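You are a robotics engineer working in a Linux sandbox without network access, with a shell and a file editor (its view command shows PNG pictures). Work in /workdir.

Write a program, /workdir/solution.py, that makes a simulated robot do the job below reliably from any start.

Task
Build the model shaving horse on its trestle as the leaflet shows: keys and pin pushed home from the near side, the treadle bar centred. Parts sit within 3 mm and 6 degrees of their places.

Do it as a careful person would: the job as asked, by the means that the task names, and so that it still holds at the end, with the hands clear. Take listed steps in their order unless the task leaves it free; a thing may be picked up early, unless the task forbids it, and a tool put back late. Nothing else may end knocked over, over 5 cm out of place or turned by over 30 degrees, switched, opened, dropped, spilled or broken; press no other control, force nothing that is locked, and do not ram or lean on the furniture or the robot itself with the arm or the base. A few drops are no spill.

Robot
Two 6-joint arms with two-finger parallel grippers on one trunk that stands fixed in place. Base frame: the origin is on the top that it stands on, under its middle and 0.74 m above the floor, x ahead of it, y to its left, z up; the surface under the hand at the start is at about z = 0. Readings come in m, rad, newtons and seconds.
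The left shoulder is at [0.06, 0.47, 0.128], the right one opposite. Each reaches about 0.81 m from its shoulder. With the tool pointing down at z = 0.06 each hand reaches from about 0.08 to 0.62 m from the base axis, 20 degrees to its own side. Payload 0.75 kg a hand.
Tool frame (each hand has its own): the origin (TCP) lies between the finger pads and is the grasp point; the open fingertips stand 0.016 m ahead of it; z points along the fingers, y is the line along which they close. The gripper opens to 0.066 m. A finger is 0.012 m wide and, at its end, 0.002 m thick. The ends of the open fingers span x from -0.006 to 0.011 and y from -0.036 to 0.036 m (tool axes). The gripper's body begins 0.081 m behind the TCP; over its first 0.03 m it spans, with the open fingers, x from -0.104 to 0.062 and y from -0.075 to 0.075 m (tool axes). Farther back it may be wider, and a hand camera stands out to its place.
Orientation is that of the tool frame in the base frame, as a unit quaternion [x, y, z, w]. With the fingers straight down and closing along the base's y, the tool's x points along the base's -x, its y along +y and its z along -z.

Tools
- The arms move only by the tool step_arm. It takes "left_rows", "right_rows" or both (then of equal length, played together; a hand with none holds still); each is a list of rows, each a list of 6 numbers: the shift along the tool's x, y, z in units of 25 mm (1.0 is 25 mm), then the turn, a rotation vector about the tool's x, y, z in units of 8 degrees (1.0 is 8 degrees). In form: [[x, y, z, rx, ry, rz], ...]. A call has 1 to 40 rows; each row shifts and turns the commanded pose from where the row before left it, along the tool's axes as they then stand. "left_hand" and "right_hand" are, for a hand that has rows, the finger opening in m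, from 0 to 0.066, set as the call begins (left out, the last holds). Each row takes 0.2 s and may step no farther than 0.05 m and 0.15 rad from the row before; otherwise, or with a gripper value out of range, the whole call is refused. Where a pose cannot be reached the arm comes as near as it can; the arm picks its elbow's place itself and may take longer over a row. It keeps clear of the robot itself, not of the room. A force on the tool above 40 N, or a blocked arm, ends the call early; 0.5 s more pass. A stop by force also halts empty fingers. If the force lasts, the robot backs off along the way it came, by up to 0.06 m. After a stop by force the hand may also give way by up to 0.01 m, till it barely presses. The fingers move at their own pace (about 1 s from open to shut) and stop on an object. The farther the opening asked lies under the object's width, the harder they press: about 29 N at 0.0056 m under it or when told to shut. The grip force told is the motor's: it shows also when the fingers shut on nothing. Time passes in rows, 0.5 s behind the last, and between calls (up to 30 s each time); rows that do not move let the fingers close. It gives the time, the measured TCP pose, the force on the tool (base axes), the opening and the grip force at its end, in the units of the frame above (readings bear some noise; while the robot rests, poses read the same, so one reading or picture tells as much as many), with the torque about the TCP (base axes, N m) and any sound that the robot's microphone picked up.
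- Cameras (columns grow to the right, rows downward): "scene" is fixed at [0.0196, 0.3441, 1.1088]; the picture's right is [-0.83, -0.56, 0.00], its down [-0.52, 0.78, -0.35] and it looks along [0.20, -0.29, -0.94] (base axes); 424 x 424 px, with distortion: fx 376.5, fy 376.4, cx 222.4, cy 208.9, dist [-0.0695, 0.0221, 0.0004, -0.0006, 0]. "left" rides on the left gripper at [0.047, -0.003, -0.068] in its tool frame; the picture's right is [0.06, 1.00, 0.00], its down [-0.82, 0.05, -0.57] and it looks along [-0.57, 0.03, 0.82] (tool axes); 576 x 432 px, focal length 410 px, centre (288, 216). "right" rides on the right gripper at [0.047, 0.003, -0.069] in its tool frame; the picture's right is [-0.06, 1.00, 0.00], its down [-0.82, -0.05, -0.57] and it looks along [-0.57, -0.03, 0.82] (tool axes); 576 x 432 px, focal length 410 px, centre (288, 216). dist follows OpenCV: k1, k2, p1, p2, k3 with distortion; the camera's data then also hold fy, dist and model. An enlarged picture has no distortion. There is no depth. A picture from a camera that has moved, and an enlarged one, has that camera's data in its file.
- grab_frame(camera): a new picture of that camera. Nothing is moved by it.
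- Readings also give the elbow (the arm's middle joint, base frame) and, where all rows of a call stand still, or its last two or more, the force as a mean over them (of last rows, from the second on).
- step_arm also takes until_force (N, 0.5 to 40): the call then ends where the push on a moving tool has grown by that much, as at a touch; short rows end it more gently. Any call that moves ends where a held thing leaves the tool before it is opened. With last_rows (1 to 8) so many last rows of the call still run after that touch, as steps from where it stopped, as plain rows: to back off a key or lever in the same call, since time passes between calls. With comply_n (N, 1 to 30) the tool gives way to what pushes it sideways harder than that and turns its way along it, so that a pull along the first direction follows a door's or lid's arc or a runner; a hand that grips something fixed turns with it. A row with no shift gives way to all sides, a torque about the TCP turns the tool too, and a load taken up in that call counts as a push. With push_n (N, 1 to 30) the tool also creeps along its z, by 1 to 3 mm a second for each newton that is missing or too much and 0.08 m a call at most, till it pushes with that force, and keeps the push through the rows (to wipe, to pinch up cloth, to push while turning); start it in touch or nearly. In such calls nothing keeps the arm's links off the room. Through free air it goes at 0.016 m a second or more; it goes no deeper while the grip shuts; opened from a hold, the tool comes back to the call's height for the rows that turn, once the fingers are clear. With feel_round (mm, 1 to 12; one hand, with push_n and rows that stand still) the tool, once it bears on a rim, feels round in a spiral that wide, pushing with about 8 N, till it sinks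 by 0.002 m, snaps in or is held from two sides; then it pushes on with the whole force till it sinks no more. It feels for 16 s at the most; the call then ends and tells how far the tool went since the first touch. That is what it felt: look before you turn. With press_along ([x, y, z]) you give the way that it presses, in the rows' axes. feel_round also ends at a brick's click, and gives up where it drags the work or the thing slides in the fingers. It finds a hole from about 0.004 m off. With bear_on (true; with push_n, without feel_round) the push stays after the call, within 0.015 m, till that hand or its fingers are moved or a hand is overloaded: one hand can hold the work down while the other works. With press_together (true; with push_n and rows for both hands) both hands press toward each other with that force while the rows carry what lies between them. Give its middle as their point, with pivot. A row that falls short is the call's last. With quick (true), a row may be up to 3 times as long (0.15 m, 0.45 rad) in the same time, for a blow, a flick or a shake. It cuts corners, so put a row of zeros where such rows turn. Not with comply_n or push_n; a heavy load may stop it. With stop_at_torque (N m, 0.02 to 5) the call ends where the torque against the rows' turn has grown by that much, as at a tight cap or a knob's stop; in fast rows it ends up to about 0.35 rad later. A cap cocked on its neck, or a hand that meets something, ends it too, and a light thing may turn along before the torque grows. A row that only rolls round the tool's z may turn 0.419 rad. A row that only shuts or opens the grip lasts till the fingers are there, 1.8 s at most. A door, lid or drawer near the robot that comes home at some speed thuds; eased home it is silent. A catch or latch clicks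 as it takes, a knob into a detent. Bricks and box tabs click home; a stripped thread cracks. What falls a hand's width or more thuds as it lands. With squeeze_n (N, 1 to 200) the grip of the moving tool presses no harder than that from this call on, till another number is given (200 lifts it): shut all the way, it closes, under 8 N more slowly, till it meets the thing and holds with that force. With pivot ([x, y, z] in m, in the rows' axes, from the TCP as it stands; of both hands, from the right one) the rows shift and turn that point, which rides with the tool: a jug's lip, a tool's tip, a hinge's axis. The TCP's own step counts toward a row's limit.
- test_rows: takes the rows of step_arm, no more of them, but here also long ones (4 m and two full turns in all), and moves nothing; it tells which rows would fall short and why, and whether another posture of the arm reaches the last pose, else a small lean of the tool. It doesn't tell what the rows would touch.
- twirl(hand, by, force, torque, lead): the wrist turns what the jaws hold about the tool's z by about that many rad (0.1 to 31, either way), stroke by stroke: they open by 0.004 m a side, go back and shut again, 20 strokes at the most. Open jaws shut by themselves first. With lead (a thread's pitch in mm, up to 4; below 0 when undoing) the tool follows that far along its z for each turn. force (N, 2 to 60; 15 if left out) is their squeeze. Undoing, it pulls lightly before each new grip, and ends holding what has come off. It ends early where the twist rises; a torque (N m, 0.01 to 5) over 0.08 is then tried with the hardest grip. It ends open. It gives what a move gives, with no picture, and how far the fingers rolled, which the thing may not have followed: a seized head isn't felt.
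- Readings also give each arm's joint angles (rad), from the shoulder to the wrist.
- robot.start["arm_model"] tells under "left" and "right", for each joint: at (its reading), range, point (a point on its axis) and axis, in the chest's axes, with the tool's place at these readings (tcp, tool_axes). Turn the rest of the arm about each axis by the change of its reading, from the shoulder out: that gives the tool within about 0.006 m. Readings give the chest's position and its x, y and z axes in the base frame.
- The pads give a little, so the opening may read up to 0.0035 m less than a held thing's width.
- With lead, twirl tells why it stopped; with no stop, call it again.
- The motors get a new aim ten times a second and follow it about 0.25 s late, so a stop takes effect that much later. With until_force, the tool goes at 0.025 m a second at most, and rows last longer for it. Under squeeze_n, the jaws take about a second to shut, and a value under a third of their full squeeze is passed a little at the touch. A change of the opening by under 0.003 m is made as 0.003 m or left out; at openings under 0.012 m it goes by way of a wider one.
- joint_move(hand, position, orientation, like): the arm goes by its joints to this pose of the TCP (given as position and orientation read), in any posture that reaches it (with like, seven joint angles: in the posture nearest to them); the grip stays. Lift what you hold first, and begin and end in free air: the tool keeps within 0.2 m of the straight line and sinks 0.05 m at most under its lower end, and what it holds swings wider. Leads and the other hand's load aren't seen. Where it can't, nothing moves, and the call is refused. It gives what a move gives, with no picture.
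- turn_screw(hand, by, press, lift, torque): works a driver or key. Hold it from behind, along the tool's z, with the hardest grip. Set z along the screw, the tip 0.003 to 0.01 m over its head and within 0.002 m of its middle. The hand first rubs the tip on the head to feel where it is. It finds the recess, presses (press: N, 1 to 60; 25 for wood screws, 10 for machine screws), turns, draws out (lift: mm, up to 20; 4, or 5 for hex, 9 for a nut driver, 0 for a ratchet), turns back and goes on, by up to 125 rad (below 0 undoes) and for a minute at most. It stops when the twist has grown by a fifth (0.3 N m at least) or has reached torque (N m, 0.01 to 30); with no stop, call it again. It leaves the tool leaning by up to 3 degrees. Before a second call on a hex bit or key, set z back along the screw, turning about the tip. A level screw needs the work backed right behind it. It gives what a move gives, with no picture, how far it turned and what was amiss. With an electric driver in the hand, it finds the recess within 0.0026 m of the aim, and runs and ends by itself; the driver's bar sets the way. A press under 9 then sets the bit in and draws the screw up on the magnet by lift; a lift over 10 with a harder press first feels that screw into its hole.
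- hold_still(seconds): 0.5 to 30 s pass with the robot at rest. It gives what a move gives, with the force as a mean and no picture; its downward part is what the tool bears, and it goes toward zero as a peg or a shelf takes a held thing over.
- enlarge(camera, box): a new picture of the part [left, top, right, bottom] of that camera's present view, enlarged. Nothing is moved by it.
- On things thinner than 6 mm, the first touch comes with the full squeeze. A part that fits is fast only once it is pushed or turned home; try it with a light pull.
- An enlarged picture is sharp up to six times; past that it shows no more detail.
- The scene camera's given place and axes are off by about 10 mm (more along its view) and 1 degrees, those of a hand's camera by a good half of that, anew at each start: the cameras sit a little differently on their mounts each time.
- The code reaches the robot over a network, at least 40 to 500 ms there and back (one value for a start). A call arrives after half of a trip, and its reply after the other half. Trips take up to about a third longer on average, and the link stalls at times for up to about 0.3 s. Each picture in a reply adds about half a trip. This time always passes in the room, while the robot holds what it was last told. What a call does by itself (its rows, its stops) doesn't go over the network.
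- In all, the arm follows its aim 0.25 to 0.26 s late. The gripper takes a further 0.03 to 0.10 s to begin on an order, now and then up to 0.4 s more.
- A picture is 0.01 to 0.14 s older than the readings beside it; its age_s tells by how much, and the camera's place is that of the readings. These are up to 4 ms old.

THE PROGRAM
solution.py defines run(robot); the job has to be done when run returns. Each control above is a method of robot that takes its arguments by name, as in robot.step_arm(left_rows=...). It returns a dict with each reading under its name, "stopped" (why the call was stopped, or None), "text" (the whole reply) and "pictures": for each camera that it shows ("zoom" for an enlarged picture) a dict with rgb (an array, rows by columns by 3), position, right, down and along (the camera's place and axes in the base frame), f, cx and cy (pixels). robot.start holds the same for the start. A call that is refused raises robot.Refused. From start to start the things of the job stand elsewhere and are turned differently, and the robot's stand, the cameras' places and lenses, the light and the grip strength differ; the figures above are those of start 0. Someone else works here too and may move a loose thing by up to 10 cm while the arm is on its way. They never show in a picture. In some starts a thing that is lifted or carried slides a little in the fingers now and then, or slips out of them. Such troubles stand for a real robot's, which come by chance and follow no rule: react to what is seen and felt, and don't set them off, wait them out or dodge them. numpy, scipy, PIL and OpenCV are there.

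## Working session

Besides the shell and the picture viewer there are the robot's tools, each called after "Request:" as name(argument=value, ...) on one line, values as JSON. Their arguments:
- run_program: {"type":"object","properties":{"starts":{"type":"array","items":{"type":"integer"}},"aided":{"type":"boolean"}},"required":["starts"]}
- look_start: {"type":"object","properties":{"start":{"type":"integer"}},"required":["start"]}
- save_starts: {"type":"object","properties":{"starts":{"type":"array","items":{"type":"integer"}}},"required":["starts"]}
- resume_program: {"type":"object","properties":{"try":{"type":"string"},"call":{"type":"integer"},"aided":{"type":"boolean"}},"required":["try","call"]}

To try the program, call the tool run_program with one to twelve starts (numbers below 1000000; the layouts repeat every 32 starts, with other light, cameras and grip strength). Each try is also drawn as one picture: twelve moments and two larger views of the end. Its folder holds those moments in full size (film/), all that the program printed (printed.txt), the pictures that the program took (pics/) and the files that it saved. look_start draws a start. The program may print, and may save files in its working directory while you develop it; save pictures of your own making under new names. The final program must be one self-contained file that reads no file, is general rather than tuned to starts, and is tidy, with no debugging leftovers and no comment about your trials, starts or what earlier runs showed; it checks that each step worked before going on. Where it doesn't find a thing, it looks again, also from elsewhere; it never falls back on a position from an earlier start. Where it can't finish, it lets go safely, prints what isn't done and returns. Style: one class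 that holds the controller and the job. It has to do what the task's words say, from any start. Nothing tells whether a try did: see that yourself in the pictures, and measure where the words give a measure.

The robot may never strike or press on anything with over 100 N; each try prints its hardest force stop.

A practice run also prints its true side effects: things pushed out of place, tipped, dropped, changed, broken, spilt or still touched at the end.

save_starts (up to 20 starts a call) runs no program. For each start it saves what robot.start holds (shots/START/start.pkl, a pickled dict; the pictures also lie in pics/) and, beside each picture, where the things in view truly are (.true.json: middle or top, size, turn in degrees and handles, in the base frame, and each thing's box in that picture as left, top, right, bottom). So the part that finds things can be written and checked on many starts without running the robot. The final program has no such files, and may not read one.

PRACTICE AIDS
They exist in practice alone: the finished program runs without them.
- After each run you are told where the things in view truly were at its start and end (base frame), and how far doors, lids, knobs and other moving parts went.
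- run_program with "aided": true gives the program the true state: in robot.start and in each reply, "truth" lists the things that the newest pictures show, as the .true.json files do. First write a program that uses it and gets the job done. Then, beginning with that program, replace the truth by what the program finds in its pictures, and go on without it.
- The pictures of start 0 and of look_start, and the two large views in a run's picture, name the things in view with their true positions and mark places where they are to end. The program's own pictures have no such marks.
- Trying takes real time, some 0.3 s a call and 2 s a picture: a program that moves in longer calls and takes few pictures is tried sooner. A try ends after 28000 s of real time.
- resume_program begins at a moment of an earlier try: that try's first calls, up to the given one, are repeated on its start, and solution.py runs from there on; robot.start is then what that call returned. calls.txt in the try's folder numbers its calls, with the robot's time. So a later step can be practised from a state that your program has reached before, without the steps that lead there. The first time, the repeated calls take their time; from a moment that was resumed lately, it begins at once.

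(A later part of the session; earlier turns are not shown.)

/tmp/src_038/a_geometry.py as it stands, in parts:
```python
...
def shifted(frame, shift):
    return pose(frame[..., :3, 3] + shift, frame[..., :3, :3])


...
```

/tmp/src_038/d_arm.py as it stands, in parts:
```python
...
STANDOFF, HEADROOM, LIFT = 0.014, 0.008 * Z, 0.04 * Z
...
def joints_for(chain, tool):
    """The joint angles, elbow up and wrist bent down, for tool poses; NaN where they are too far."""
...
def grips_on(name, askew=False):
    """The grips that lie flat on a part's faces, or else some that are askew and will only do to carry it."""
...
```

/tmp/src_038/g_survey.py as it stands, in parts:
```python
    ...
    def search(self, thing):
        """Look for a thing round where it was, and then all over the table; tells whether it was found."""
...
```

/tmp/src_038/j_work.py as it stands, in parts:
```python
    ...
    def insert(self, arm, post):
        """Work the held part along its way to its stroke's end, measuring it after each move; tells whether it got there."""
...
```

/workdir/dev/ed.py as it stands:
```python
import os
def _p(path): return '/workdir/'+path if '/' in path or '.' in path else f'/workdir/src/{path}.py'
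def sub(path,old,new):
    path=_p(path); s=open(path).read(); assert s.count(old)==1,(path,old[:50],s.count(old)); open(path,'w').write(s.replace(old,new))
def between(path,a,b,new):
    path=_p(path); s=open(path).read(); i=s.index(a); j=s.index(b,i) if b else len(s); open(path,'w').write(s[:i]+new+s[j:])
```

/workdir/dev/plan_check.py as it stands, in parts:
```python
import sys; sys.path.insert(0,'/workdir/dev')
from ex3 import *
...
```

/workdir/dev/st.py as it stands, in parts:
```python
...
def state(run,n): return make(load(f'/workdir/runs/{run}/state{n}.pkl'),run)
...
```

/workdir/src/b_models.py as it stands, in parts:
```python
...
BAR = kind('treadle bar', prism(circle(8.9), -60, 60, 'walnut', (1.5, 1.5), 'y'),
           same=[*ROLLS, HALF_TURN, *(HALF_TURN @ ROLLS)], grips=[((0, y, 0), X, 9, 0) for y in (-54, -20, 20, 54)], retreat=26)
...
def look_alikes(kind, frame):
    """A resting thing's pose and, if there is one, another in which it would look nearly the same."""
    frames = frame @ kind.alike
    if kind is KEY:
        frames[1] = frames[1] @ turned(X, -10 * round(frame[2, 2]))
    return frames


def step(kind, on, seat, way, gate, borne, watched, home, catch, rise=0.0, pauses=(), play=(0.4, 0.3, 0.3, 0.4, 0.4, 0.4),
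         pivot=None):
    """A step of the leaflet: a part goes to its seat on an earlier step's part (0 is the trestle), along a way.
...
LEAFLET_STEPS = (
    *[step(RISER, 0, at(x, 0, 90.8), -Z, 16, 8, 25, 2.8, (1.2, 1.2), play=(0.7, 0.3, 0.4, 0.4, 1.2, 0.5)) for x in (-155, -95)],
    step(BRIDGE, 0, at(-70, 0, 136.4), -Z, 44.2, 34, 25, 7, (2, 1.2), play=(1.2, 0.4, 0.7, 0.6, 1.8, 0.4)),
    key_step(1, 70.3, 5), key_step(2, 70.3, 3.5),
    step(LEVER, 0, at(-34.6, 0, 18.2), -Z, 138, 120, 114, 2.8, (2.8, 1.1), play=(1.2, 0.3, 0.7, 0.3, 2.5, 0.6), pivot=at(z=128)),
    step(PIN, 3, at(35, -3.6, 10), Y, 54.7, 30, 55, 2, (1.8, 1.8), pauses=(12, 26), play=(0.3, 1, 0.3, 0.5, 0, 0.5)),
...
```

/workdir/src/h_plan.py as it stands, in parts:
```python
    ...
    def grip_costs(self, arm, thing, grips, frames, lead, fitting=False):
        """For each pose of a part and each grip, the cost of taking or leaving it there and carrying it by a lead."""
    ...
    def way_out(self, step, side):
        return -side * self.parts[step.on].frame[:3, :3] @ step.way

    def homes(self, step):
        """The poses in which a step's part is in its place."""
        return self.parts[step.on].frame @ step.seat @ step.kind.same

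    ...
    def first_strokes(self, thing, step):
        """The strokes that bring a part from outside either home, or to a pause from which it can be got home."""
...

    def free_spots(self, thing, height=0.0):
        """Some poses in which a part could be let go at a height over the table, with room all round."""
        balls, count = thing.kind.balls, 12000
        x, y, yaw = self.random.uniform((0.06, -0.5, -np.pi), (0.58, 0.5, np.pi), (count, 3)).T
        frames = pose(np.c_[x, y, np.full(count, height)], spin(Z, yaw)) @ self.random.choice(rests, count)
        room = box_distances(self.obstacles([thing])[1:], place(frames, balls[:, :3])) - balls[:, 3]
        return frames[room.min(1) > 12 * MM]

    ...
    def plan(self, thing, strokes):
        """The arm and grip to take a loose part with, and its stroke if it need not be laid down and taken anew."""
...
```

```bash
cd /workdir; W=130 ./lg 038_start187 740 900 '===|plan|check|STOP|< |TEXT|find|depth|wiggle|appro' | head -70; sed -n 120,243p src/c_vision.py
```

```text
740 approach R left [0.8 0.6 1.1][0.1 0.4 -0.] 
742 approach R left [1.1 -0.2 0.6][-0.3 -0. -0.3] 
744 approach R left [0.2 0.1 0.6][0.1 -0. 0.1] 
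750 depth 69.3 off [0.1 -0. -0.7] ang [-0.2 -0.1 0.2] ERR [0.6 -0.3 -0.8] 
753 depth 63.5 off [2.7 -0. 0.9] ang [-0.6 -1.7 0.2] ERR [1.3 -0.8 -0.3] 
756 depth 54.6 off [1.2 -0. 0.7] ang [-0.3 -0.2 -0.6] ERR [1. -0.2 -0.5] 
759 depth 46.4 off [1.3 -0. 0.3] ang [0.5 -0.5 -0.7] ERR [-0. 0.2 -1.] 
762 depth 41.9 off [1.1 -0. 1.] ang [-0.1 -0.2 -0.3] ERR [0.2 -0.2 -0.3] 
762 < insert (40s)
762 depth 41.9 off [1.1 -0. 1.] ang [-0.1 -0.2 -0.3] ERR [0.2 -0.2 -0.3] 
766 < release 
768 find_depth #126 sh 0.85 [65. 139.] depth 43.1 
768 depth 43.1 off [0.5 0. -2.2] ang [3.4 -0. 0.3] ERR [-1.4 -1.3 -0.6] 
768 check treadle bar:started@[24.8 6.2 4.] depth 43.1 
769 === checkpoint 769 treadle bar
769 plan_onward treadle bar:started@[24.8 6.2 4.] NONE 
775 find_depth #127 sh 0.71 [81.] depth 41.9 
775 < examine (8s)
775 depth 41.9 off [-0.7 0. -2.5] ang [3.5 -0. -1.1] ERR [0.3 -0.2 0.3] 
775 check treadle bar:started@[24.9 6.1 4.1] depth 41.9 (8s)
785 find_trestle #128 sh 0.79 [29.2 2.5] -87.1 (8s)
786 === checkpoint 786 treadle bar
786 plan_onward treadle bar:started@[24.9 6. 4.1] NONE 
791 find_depth #129 sh 0.73 [80.] depth 42.2 
791 < examine (7s)
791 depth 42.2 off [-1.4 0. -2.4] ang [3.2 0. -1.9] ERR [0.7 -0.2 0.] 
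791 check treadle bar:started@[24.9 6. 4.1] depth 42.2 (7s)
799 find_trestle #130 sh 0.79 [29.2 2.5] -87.1 (8s)
800 === checkpoint 800 treadle bar
800 plan_onward treadle bar:started@[24.9 5.9 4.1] NONE 
803 find_depth #131 sh 0.78 [89.] depth 42.0 
803 < examine 
803 depth 42.0 off [-0.6 0. -2.5] ang [3.4 -0. -0.8] ERR [0.5 -0.3 0.5] 
803 check treadle bar:started@[24.9 6. 4.1] depth 42.0 
813 find_trestle #132 sh 0.78 [29.2 2.5] -87.1 (9s)
814 === checkpoint 814 treadle bar
814 plan_onward treadle bar:started@[24.9 6. 4.1] NONE 
819 find_depth #133 sh 0.70 [75.] depth 42.5 
819 < examine 
819 depth 42.5 off [-1.1 0. -2.9] ang [3.5 0. -1.5] ERR [0.3 -1. -0.4] 
819 check treadle bar:started@[24.8 6. 4.1] depth 42.5 
827 find_trestle #134 sh 0.79 [29.2 2.5] -87.2 (8s)
828 === checkpoint 828 treadle bar
828 plan_onward treadle bar:started@[24.9 6. 4.1] L cost 3.1 at [0. -55.7 -12.9] z [0.2 -0.5 -0.9] w 9 side 1 end 31 
833 find_depth #135 sh 0.89 [62.] depth 42.5 
835 approach L left [-1.1 1.5 -2.][0.5 0.3 0.3] 
837 approach L left [-0.7 1. 0.][-0.1 -0. -0.] 
839 find_depth #136 sh 0.88 [80.] depth 42.5 
841 approach L left [0.7 -0.9 0.3][0.1 0.2 -0.] 
845 < pick (16s)
852 depth 42.5 off [-2.2 0. -2.7] ang [3.8 0.1 -2.8] ERR [1.3 -1.2 -0.2] 
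855 depth 35.5 off [-0.5 0. 0.3] ang [0.1 1. -0.] ERR [1.1 -1.1 -0.1] 
858 depth 31.2 off [-1. 0. -0.2] ang [0.2 0.5 -0.3] ERR [1.5 -0.9 -0.6] 
858 < insert (19s)
858 depth 31.2 off [-1. 0. -0.2] ang [0.2 0.5 -0.3] ERR [1.5 -0.9 -0.6] 
862 < release 
864 find_depth #140 sh 0.83 [57. 167.] depth 31.5 
864 depth 31.5 off [-0.1 0. -2.5] ang [4.7 -0. 0.] ERR [1. -1.1 -0.9] 
864 check treadle bar:started@[26. 5.8 4.1] depth 31.5 
865 === checkpoint 865 treadle bar
865 plan_onward treadle bar:started@[26. 5.8 4.1] L cost 11.4 at [0. 63.2 9.2] z [-0.6 -0. -0.8] w 9 side 1 end 20 
871 find_depth #141 sh 0.23 [6.] depth 33.2 
873 approach L left [-0.2 -1. 5.5][-0.2 -0.3 -0.] 
875 approach L left [-0.3 0.2 1.][-0. 0. 0.1] 
877 find_depth #142 sh 0.71 [23.] depth 35.2 
879 approach L left [0.5 -0.7 0.8][-0. -0. 0.1] 
883 < pick (19s)
891 depth 34.7 off [-0.4 0. -1.5] ang [2.9 -0.3 -0.4] ERR [1.3 -2.4 -1.2] 
894 depth 25.6 off [-2.5 -0. 1.2] ang [-0.2 1.8 -0.1] ERR [0.7 -2.7 -0.4] 
897 depth 21.4 off [-1.2 -0. 0.6] ang [-0.6 0.4 -0.2] ERR [1.3 -3.3 -0.5] 

    Its amounts, counted in those spreads, are how far they are taken to be off.
    """
    return Record(centre=np.array(centre), basis=block_diag(axes * shift, axes * angle), amounts=np.zeros(6))


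def moved(frame, *freedoms):
    for each in reversed(freedoms):
        twist = each.basis @ each.amounts
        frame = pose(each.centre + twist[:3], turn(twist[3:])) @ shifted(frame, -each.centre)
    return frame


def freedoms_of(items):
    return list({id(each): each for item in items for each in item.freedoms}.values())


def set_amounts(freedoms, amounts):
    for each, six in zip(freedoms, amounts.reshape(-1, 6)):
        each.amounts = six


def body(model, frame, *freedoms, held=False):
    """A model to be fitted; one that is held has moved in each view by that view's creep."""
    return Record(model=model, frame=frame, freedoms=freedoms, held=held)


def changed(record, **fields):
    return Record(**{**vars(record), **fields})


def pixel_rates(view, points, freedom):
    """How the pixels of points move with a freedom's amounts."""
    pixels, depth = project(view, points)
    axes, slant = view.frame[:3, :3].T, (pixels - view.centre) / view.focal
    pull = (axes[:2] - slant[:, :, None] * axes[2]) * (view.focal / depth)[:, None, None]
    return np.concatenate([pull, np.cross((points - freedom.centre)[:, None], pull)], 2) @ freedom.basis


def moving_edges(views, bodies, others, free, pitch, reach):
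    """The edge samples of bodies in views that the free freedoms move, with their rates and the picture edges near them."""
    frames, samples = [moved(item.frame, *item.freedoms) for item in bodies], []
    for (v, view), (k, item) in itertools.product(enumerate(views), enumerate(bodies)):
        solids = [(each.model, view.creep @ frame if each.held else frame) for each, frame in zip(bodies, frames)]
        signs = [(id(each) in map(id, item.freedoms)) - (id(each) in map(id, view.freedoms)) for each in free]
        view = changed(view, frame=moved(view.frame, *view.freedoms))
        edges = any(signs) and visible_edges(view, *solids[k], [*others, *solids[:k], *solids[k + 1:]], pitch)
        if edges and len(edges.points):
            edges.rates = np.concatenate([sign * pixel_rates(view, edges.points, each) if sign else np.zeros((len(edges.points), 2, 6))
                                          for sign, each in zip(signs, free)], 2)
            edges.rows = np.einsum('ni,nij->nj', edges.across, edges.rates)
            edges.view, edges.body = np.outer([v, k], np.ones(len(edges.points), int))
            edges.offsets, edges.strengths = edge_peaks(view, edges, reach)
            samples.append(vars(edges))
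    return Record(**{name: np.concatenate([each[name] for each in samples]) for name in samples[0]}) if samples else None


def fit(views, bodies, others=(), free=None, spread=2.5):
    """Move bodies and cameras, within their freedoms or the free ones, till the bodies' edges lie on the pictures' edges.

    Gives the bodies' poses, how many edge samples of each body found an edge in each view, and which share that is.
    """
    free = free or freedoms_of([*views, *bodies])
    amounts, last = np.concatenate([each.amounts for each in free]), False
    information, (hits, totals), votes = np.eye(len(amounts)), np.zeros((2, len(views), len(bodies))), 0.0
    while not last:
        edges, start, last = moving_edges(views, bodies, others, free, 4, int(2 * spread) + 2), amounts, spread < 1
        if edges is None:
            break
        for _ in range(6):
            misses = edges.offsets - (edges.rows @ (amounts - start))[:, None]
            likely = edges.strengths * np.exp(-0.5 * (misses / spread) ** 2)
            likely *= edges.say[:, None] / (likely.sum(1, keepdims=True) + 0.25) * 0.3 / spread ** 2
            information = np.eye(len(amounts)) + edges.rows.T @ (edges.rows * likely.sum(1)[:, None])
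            amounts = amounts + np.linalg.solve(information, edges.rows.T @ np.sum(likely * misses, 1) - amounts)
            spread = max(0.8, spread * 0.9)
        set_amounts(free, amounts)
        if last:
            found = np.max(edges.strengths * np.exp(-0.5 * (misses / 1.2) ** 2), 1)
            np.add.at(hits, (edges.view, edges.body), edges.weight * found)
            np.add.at(totals, (edges.view, edges.body), edges.weight)
            votes = np.sqrt(edges.weight * edges.say) @ found
    share = hits.sum() / max(totals.sum(), 5)
    return Record(frames=[moved(item.frame, *item.freedoms) for item in bodies], amounts=amounts, information=information,
                  hits=hits, totals=totals, shares=hits.sum(0) / np.maximum(totals.sum(0), 5), share=share,
                  merit=1.6 * votes * share - 0.25 * amounts @ amounts)


def promising_starts(views, edges, first, count):
    """Some unlike amounts, found by climbing from many at random, for which edge samples come near like picture edges."""
    random, maps = np.random.default_rng(1), np.array([edge_maps(view) for view in views])
    layers = 8 * edges.view + np.round(np.arctan2(*edges.across.T[::-1]) * 8 / np.pi).astype(int) % 8
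    votes, wide = np.sqrt(edges.weight * edges.say), np.abs(edges.rates).max((0, 1)) > 2.5
    rows, rates = edges.rows[:, wide], edges.rates[:, :, wide].astype(np.float32)
    stride = inverse(np.linalg.cholesky(rows.T @ (rows * votes[:, None]) / votes.sum() / 2 ** 2 + 6 * np.eye(wide.sum())))

    def scores(steps):
        x, y = (np.clip(steps.astype(np.float32) @ rates[:, k].T + edges.pixels[:, k].astype(np.float32) + 0.5, 0,
                        maps.shape[3 - k] - 1).astype(np.int32) for k in (0, 1))
        return maps.ravel()[(layers * maps.shape[2] + y) * maps.shape[3] + x] @ votes - 0.15 * np.sum((first[wide] + steps) ** 2, -1)

    steps = random.normal(size=(600 * count, wide.sum())) * random.uniform(0.3, 1.6, (600 * count, 1))
    steps = steps[np.argsort(-scores(steps))[:10 * count]]
    for size in (1.5, 1.2, 1, 0.7, 0.5, 0.3):
        brood = steps[:, None] + size * random.normal(size=(len(steps), 24, wide.sum())) @ stride * np.linspace(0, 1.5, 24)[:, None]
        steps = brood[np.arange(len(steps)), scores(brood).argmax(1)]
    starts = [first]
    for step in steps[np.argsort(-scores(steps))]:
        start = first + step @ np.eye(len(first))[wide]
        if len(starts) <= count and all(np.abs(edges.rows @ (start - other)).max() > 4 for other in starts):
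            starts.append(start)
    return starts


def best_fit(views, bodies, others=(), free=None, count=3):
    """The best of a fit from where things are taken to be and of fits from some promising places round about."""
    free = free or freedoms_of([*views, *bodies])
    edges, first, results = moving_edges(views, bodies, others, free, 7, 1), np.concatenate([each.amounts for each in free]), []
    for start in promising_starts(views, edges, first, count) if edges else [first]:
        set_amounts(free, start)
        results.append(fit(views, bodies, others, free))
    best = max(results, key=lambda result: result.merit)
    set_amounts(free, best.amounts)
    return best
```

```bash
cd /workdir; cat > /tmp/e.py <<'E'
import sys; sys.path.insert(0,'/workdir/dev')
from ed import *
sub('h_plan','''    def free_spots(self, thing, height=0.0):
        """Some poses in which a part could be let go at a height over the table, with room all round."""
        balls, count = thing.kind.balls, 12000
''','''    def free_spots(self, thing, height=0.0, rests=None):
        """Some poses in which a part could be let go at a height over the table, with room all round."""
        kind, balls, count = thing.kind, thing.kind.balls, 12000
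        rests = rests or [frame @ turn for rest in kind.rests for frame in look_alikes(kind, rest) for turn in kind.same]
''')
E
python3 /tmp/e.py; cat > /tmp/a.py <<'E'
import sys; sys.path.insert(0,'/workdir/dev')
from st import *
for run,n in (('038_start190',706),('038_start187',None)):
    if n is None:
        n=[int(l.split()[3]) for l in open(f'/workdir/runs/{run}/log.txt') if 'checkpoint' in l and 'bar' in l for l in [l.split(']')[1].replace('===','a b')]][0]
    e=state(run,n); th=[t for t in e.things if t.kind is BAR][0]; step=LEAFLET_STEPS[7]; g=grips_on(th.kind.name)
    print(run,e.trestle.frame[:2,3],e.things[1].frame[:2,3])
    tk={a.name:e.grip_costs(a,th,g,th.frame[None],LIFT)[0] for a in e.arms}
    for s in e.first_strokes(th,step):
        c=tk[s.arm.name]+s.costs; b=c.argmin()
        T=shifted(e.homes(step)[s.homes[b]],e.way_out(step,s.side)*(step.gate+STANDOFF))@g.tools[b]
        print(s.arm.name,s.side,s.end,f'{c[b]:.1f} stroke only {s.costs.min():.1f}',joints_for(s.arm.chain,T),T[:3,2],g.tools[b][:3,3]*1000)
E
OMP_NUM_THREADS=1 timeout 300 python3 /tmp/a.py; cat /tmp/fm.txt
```

```text
038_start190 [ 0.31 -0.03] [ 0.57 -0.21]
left 1 0.0 inf stroke only inf [ 1.77  0.94  1.42 -1.47  1.72 -0.76] [ 1.    0.04 -0.01] [  0. -54.   0.]
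right 1 0.0 inf stroke only inf [ 1.74  0.89  1.53 -1.43  1.66 -0.7 ] [ 1.    0.04 -0.01] [  0. -54.   0.]
left 1 0.041 inf stroke only 8.2 [ 1.77  0.94  1.42 -1.47  1.72 -0.76] [ 1.    0.04 -0.01] [  0. -54.   0.]
right 1 0.041 6.1 stroke only 5.8 [ 1.25  0.27  1.93  0.44  0.48 -2.25] [-0.03  0.51 -0.86] [ 0.  54.  10.5]
left -1 0.0 inf stroke only 3.8 [ 1.43  0.93  1.47 -1.71  1.49 -0.74] [ 1.    0.04 -0.01] [  0. -54.   0.]
right -1 0.0 inf stroke only inf [ 1.4   0.91  1.5  -1.69  1.43 -0.72] [ 1.    0.04 -0.01] [  0. -54.   0.]
left -1 0.041 inf stroke only 4.8 [ 1.43  0.93  1.47 -1.71  1.49 -0.74] [ 1.    0.04 -0.01] [  0. -54.   0.]
right -1 0.041 inf stroke only inf [ 1.4   0.91  1.5  -1.69  1.43 -0.72] [ 1.    0.04 -0.01] [  0. -54.   0.]
038_start187 [0.29 0.03] [ 0.53 -0.07]
left 1 0.0 inf stroke only inf [ 1.8   0.84  1.68 -1.31  1.7  -0.62] [ 1.    0.05 -0.01] [  0. -54.   0.]
right 1 0.0 inf stroke only inf [ 1.79  1.04  1.21 -1.52  1.65 -0.87] [ 1.    0.05 -0.01] [  0. -54.   0.]
left 1 0.041 inf stroke only 8.9 [ 1.8   0.84  1.68 -1.31  1.7  -0.62] [ 1.    0.05 -0.01] [  0. -54.   0.]
right 1 0.041 12.2 stroke only 11.9 [1.3  0.39 2.08 2.38 0.43 2.08] [-0.05  0.86 -0.5 ] [ 0.  54.  10.5]
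left -1 0.0 inf stroke only inf [ 1.43  0.81  1.75 -1.61  1.48 -0.59] [ 1.    0.05 -0.01] [  0. -54.   0.]
right -1 0.0 inf stroke only inf [ 1.48  1.04  1.2  -1.72  1.4  -0.88] [ 1.    0.05 -0.01] [  0. -54.   0.]
left -1 0.041 inf stroke only 10.2 [ 1.43  0.81  1.75 -1.61  1.48 -0.59] [ 1.    0.05 -0.01] [  0. -54.   0.]
right -1 0.041 inf stroke only inf [ 1.48  1.04  1.2  -1.72  1.4  -0.88] [ 1.    0.05 -0.01] [  0. -54.   0.]
038_start185 bri:67 slo:37 pin:60 lev:76 sea:21(!222) hea:68 pad:68 ris:58 ris:33(!396) tre:44 pin:42 key:62 key:47 key:45(!5)
037_start153 bri:62 slo:40 pin:52 lev:80 sea:-- hea:64 pad:71 ris:61 ris:57(!9) tre:47 pin:52 key:61 key:51 key:38
038_start164 bri:81 slo:41 pin:49 lev:82 sea:64 hea:66 pad:74 ris:70 ris:66 tre:45 pin:48 key:70 key:61 key:54
038_start178 bri:79 slo:26 pin:38 lev:74 sea:64 hea:58 pad:73 ris:71 ris:61 tre:39 pin:42 key:54 key:24 key:--
038_start179 bri:74 slo:36 pin:44 lev:71 sea:64 hea:64 pad:71 ris:66 ris:62 tre:46 pin:42(!7) key:66 key:56 key:22
```

```bash
cd /workdir; W=175 ./lg 038_start190 706 725; python3 - <<'E'
import glob,re,collections
import numpy as np
D=collections.defaultdict(list)
for f in sorted(glob.glob('runs/03[6-8]*/log.txt')):
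    w=None; inp=False
    for l in open(f):
        m=re.search(r'plan(_onward)?\s+(\S+?)[: ].* at \[(.*?)\]',l)
        if m: k,at,onw=m.group(2),np.array(m.group(3).split(),float),m.group(1)
        if '> pick' in l: inp=True; dev=None
        m=re.search(r'fit_grip.*gap [\d.]+ \[(.*?)\]\[(.*?)\]',l)
        if m and inp: dev=np.array((m.group(1)+' '+m.group(2)).split(),float)
        if '< pick True' in l:
            inp=False
            if not onw: D[k].append('.' if dev is None else f'{f[14:17]}:{dev[0]:.0f},{dev[2]:.0f},{dev[4]:.0f}°')
for k in D: print(k,' '.join(D[k]))
E
```

```text
706 === checkpoint 706 treadle bar
706 > inspect treadle bar:loose@[28.5 -31.5 1.6]
711 locate #122 sh 0.79 col 0.64 m 64 d [-0.3 -0.7 0.][-0. -0. -0.1] arm [0.3 0.7 -1.][0.1 0.1 0.1] 
711 < inspect (6s)
711 plan treadle bar:loose@[28.5 -31.6 1.6] R cost 6.1 at [0. 54. 10.5] z [-0. -0. -1.] w 9 side 1 end 41 
711 > pick R treadle bar:loose@[28.5 -31.6 1.6]
714 locate #123 sh 0.86 col 0.56 m 38 d [0.6 -0.5 -0.][0. 0. 0.1] arm [-0.6 0.5 1.2][0. 0.1 -0.1] 
716 approach R left [0.5 1.3 0.3][0.2 -0. 0.] 
717 glide R by [0.4 1.3 -19.7] left [0.8 -0.5 0.7][-0.1 -0.2 0.1] 
718 locate #124 sh 0.86 col 0.64 m 40 d [0.6 -0.1 0.1][-0. -0.1 0.1] arm [-0. 0. -0.2][0. -0. -0.] 
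720 approach R left [0.5 -0.4 0.1][0.1 0. -0.] 
723 squeeze gap 7.7 
724 glide R by [0. 0. 40.] left [0.4 -0.6 -0.4][-0.1 -0. 0.1] 
725 fit_grip sh 0.90 gain 0.64 gap 7.7 [-0.3 -0.2 13.9][0.1 -7.3 0.]#125 
725 < pick (8s)
riser . . . 130:-0,-0,0° . . 138:-0,-0,-0° . 141:-0,0,-0° . . . . 152:-0,-0,-0° 153:0,-0,0° 153:-7,1,-17° . . . 154:-0,0,-0° . 155:-0,-3,-0° . . . 157:0,0,-0° 158:1,-0,-0° . . 159:0,-0,-0° 159:0,-1,-0° 164:-3,9,-5° 164:-0,-1,0° . . 178:-1,-0,-1° 178:-0,-0,-0° . . . 180:0,0,0° . 187:0,-0,-0° 187:1,-0,0° . . 191:-2,0,-1° . .
bridge . 130:-0,0,-0° . . 141:-1,0,-1° . 152:-1,2,-1° . . 155:-0,0,-1° 156:-1,5,-4° 156:0,0,0° 157:0,-0,1° . . . . 187:0,1,-1° . .
key . . . . 128:-1,0,-0° . . . . . . . 135:-0,0,0° 135:0,-0,1° . . . . . 138:-1,0,-1° 138:0,-0,0° . . 141:-1,1,-1° 141:-1,0,-0° 141:-0,-1,-0° 141:-0,-0,-0° . 142:0,-0,1° 142:-1,-0,0° 142:0,-0,1° 142:5,-4,9° 142:-0,-0,0° . 152:-0,-0,0° . . 152:-1,4,2° . . . . 154:-1,0,-0° 154:0,1,2° . 155:-0,-1,0° 155:-1,-1,-0° 155:0,3,-7° 155:0,-1,0° 156:-1,-0,-0° . 156:-0,0,-0° 156:0,-0,0° 156:0,-1,1° 157:-0,-0,0° 157:-0,0,-0° . 157:-0,-0,0° 157:-4,-7,12° 157:0,-0,0° 157:0,-0,-0° 158:-1,0,0° . 158:-1,-0,-0° . 159:1,-1,1° 159:0,0,-1° 159:-0,-0,0° 159:0,-0,-0° 178:-0,0,-0° 178:-0,-0,-1° 178:-0,0,-0° 178:-0,-1,1° 178:-1,0,-0° 178:-0,-1,1° 178:-0,0,-0° . 180:0,-1,1° 180:-1,-1,-0° . 180:-1,0,-0° . 180:2,-3,3° 187:-0,0,-0° . 187:1,-2,-1° . 187:0,-0,0° 187:-0,-0,0° . . 190:0,-1,1° 190:-1,0,-0° 190:-1,-1,-0° 190:0,-0,0° 190:-0,-0,0° . .
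lever 128:-1,0,-0° . 135:2,2,1° 138:-1,1,-0° 141:-4,-4,-2° . . . . 155:-0,4,1° 156:-0,-0,-0° 157:-3,-1,-1° . . . 178:2,0,0° . . . . .
pin 128:1,2,10° . . . . 142:-0,1,-1° 152:0,-1,1° 153:-0,-0,-0° . . 156:0,-0,0° 157:5,-9,1° 157:4,-3,10° 158:0,-1,1° 159:0,-0,-0° . 180:1,-1,1° 187:-0,1,-1° . .
treadle 128:-0,-1,0° 130:0,-1,0° . 138:0,-1,0° 141:0,-1,0° 142:0,-0,-0° 152:-0,-1,0° 153:0,-1,0° . 155:0,-1,1° . . 155:-0,-0,0° 155:-0,-1,-0° . . 155:-1,0,0° . . . . 156:1,-1,1° 157:0,-0,0° 158:0,-1,1° 159:0,-2,1° 159:-0,-1,0° 178:1,-1,1° . . 190:-0,14,-7° 190:3,-6,3° 191:1,-0,-0° 191:-1,-0,-0°
head . 130:-0,0,0° . . 141:0,-0,-0° . 142:0,-0,-0° . . 153:-1,0,-0° . . 156:0,-0,0° . 157:0,-0,0° 159:-0,0,-0° . . . 187:-1,0,-0° 190:-0,-0,-1° 190:0,0,0° 191:-0,-0,-0°
seat . . . 142:0,-0,0° . . . 156:1,-0,0° 157:-0,-0,0° . 187:-0,-0,0° 190:-1,-0,-0°
pad . . 130:-0,-0,0° . 142:0,0,0° 152:-0,-0,0° . . . 157:-0,0,-0° . . . 190:-0,0,-1° .
```

```bash
cd /workdir; for f in runs/03[1-8]*/log.txt; do grep -n -B3 'left the tool' $f | grep -v FORCED | awk -v f=${f:5:12} '{print f, $0}' | cut -c1-135 | sed -E 's/ +/ /g' | tail -8; done | grep -vE '^\S+ --' | head -70; cat /tmp/fm.txt | tail -n +6
```

```text
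032_start96/ 160-[206 386s] - locate #33 sh 0.79 col 0.87 m 235 d [ 0.1 -0. -0. ][0. 0. 0.1] arm [-0.2 0. 0.5][-0.1 -0.1 -0. ]
032_start96/ 161-[208 387s] - approach True L left [ 0.2 0.4 -0. ][ 0.1 0. -0.4] 
032_start96/ 162-[210 390s] - squeeze True gap 43.4 
032_start96/ 163:[211 391s] STOP stopped in row 6 (left hand): the held thing left the tool; the commanded pose is now the measured o
034_start104 142-[224 343s] - fit_grip sh 0.72 gap 43.3 [-1.2 0.4 0.7][-0.3 -0.9 -0.2]#29 
034_start104 143-[224 343s] < pick True (10s)
034_start104 144:[226 344s] STOP stopped in row 4 (left hand): the held thing left the tool; the commanded pose is now the measured on
034_start104 168-[294 405s] - glide True L by [ 0. 0. 40.] left [-0.3 -0.3 0.3][-0. -0.1 -0. ] 
034_start104 169-[295 405s] - fit_grip sh 0.74 gap 43.3 [-1.2 -0. 1.1][-0.2 -0.4 0.4]#34 
034_start104 170-[295 405s] < pick True (12s)
034_start104 171:[297 407s] STOP stopped in row 9 (left hand): the held thing left the tool; the commanded pose is now the measured on
036_start138 553-[983 1169s] - approach True L left [ 0.8 -0.7 -1.1][-0. -0.2 0.1] 
036_start138 554-[986 1171s] - squeeze True gap 8.4 
036_start138 555:[987 1173s] STOP stopped in row 10 (left hand): the held thing left the tool; the commanded pose is now the measured
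036_start138 580-[1112 1282s] - locate #133 sh 0.61 col 0.52 m 22 d [-0.1 1.1 0. ][ 0. -0. 0.7] arm [ 0. -0.1 -0. ][-0. 0. -0
036_start138 581-[1114 1283s] - approach True L left [-0.1 0.3 -0.2][0. 0. 0.2] 
036_start138 582-[1117 1285s] - squeeze True gap 8.4 
036_start138 583:[1118 1286s] STOP stopped in row 10 (left hand): the held thing left the tool; the commanded pose is now the measure
038_start180 831-[1144 1684s] < insert False (186s)
038_start180 832-[1144 1684s] - progress depth 17.3 off [-0.5 0. 1.9] ang [ 0.3 -0.1 -0.2] ERR [ 1.6 -2.8 0.2] 
038_start180 833-[1145 1686s] - glide True L by [-26.2 0.1 0.3] left [-0.8 0.9 1.2][-0. -0. -0.3] 
038_start180 834:[1147 1688s] STOP stopped in row 5 (left hand): the held thing left the tool; the commanded pose is now the measured 
038_start180 bri:80(!5) slo:56 pin:54 lev:72 sea:69 hea:60(!6) pad:68 ris:63 ris:57 tre:52 pin:40 key:65 key:48 key:43
038_start187 bri:80 slo:49 pin:44 lev:74 sea:71 hea:66 pad:78 ris:70(!499) ris:64 tre:50 pin:53 key:57 key:56 key:39
```

```bash
cd /workdir; W=150 ./lg 034_start104 200 400 'plan|STOP|TEXT|find |fit_grip' | head -20; W=150 ./lg 032_start96 195 300 'plan|STOP|TEXT|find |fit_grip' | head; grep -h "plan .*bridge" runs/03[6-8]*/log.txt | sed -E 's/.*cost//' | cut -c1-70 | tr -s ' ' | head -30
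```

```text
211 plan bridge:loose@[35.9 40. 0.1] L cost 0.9 at [-45. 0. 17.] z [0. 0. -1.] w 44 side 1 end 0 
224 fit_grip sh 0.72 gap 43.3 [-1.2 0.4 0.7][-0.3 -0.9 -0.2]#29 
226 STOP stopped in row 4 (left hand): the held thing left the tool; the commanded pose is now the Ad one
241 find False bridge:loose 
277 find bridge:loose@[36.6 40.3 0.3] 
280 plan bridge:loose@[36.6 40.3 0.3] L cost 0.8 at [-45. 0. 17.] z [0. 0. -1.] w 44 side 1 end 0 
295 fit_grip sh 0.74 gap 43.3 [-1.2 -0. 1.1][-0.2 -0.4 0.4]#34 
297 STOP stopped in row 9 (left hand): the held thing left the tool; the commanded pose is now the Ad one
312 find False bridge:loose 
350 find bridge:loose@[38.6 43.2 0.2] 
353 plan bridge:loose@[38.6 43.1 0.2] L cost 0.9 at [-45. 0. 17.] z [0. -0. -1.] w 44 side 1 end 0 
366 fit_grip sh 0.76 gap 43.3 [-0.4 -0.1 0.3][0.1 -0.2 0.5]#39 
199 plan bridge:loose@[32.1 43.5 0.2] L cost 0.9 at [-45. 0. 17.] z [0. 0. -1.] w 44 side 1 end 0 
211 STOP stopped in row 6 (left hand): the held thing left the tool; the commanded pose is now the Ad one
224 find bridge:loose@[31.9 43.6 0.3] 
227 plan bridge:loose@[31.8 43.6 0.3] L cost 0.9 at [-45. 0. 17.] z [0. 0. -1.] w 44 side 1 end 0 
240 fit_grip sh 0.83 gap 43.4 [0.2 0.1 0.1][0.2 -0.1 -0.3]#39 
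279 plan_onward bridge:started@[34.5 10.3 13.7] L cost 1.1 at [-45.9 0. 16.9] z [0. -0.1 -1.] w 44 side 1 end 0 
293 fit_grip sh 0.84 gap 43.4 [-0.9 0.1 0.2][0. -1. 0.2]#49 
 0.9 at [-45. 0. 17.] z [ 0. 0. -1.] w 44 side 1 end 0 
 0.9 at [-45. 0. 17.] z [ 0. 0. -1.] w 44 side 1 end 0 
 0.9 at [-45. 0. 17.] z [ 0. 0. -1.] w 44 side 1 end 0 
 0.9 at [-45. 0. 17.] z [ 0. 0. -1.] w 44 side 1 end 0 
 1.1 at [-45. 0. 17.] z [ 0. 0. -1.] w 44 side 1 end 0 
 0.9 at [-45.9 0. 16.9] z [-0.1 -0.1 -1. ] w 44 side 1 end 0 
 0.9 at [-45. 0. 17.] z [ 0. 0. -1.] w 44 side 1 end 0 
 2.3 at [-16.5 0. 16.1] z [-0. 0.5 -0.9] w 44 side 1 end 0 
 3.1 at [ 4.9 0. 14.9] z [ 0.1 0.7 -0.7] w 44 side 1 end 0 
 1.0 at [-45. 0. 17.] z [ 0. 0. -1.] w 44 side 1 end 0 
 19.2 at [-30.9 3.6 24.9] z [-0.3 -0.2 -0.9] w 49 relay 
 1.1 at [-45. 0. 20.5] z [ 0. 0. -1.] w 44 side 1 end 0 
 0.8 at [-45. 0. 17.] z [ 0. 0. -1.] w 44 side 1 end 0 
 0.9 at [-45. 0. 17.] z [ 0. 0. -1.] w 44 side 1 end 0 
 0.9 at [-45. 0. 17.] z [ 0. 0. -1.] w 44 side 1 end 0 
 3.2 at [ 4.9 0. 14.9] z [-0.1 0.7 -0.7] w 44 side 1 end 0 
 1.2 at [-46.4 0. 20.4] z [-0.1 -0.1 -1. ] w 44 side 1 end 0 
 1.3 at [-46.4 0. 20.4] z [ 0. 0.1 -1. ] w 44 side 1 end 0 
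 1.3 at [-45. 0. 20.5] z [ 0. -0. -1.] w 44 side 1 end 0 
 1.3 at [-45. 0. 20.5] z [ 0. 0. -1.] w 44 side 1 end 0 
 3.6 at [ 4.9 0. 14.9] z [-0.1 0.7 -0.7] w 44 side 1 end 0 
```

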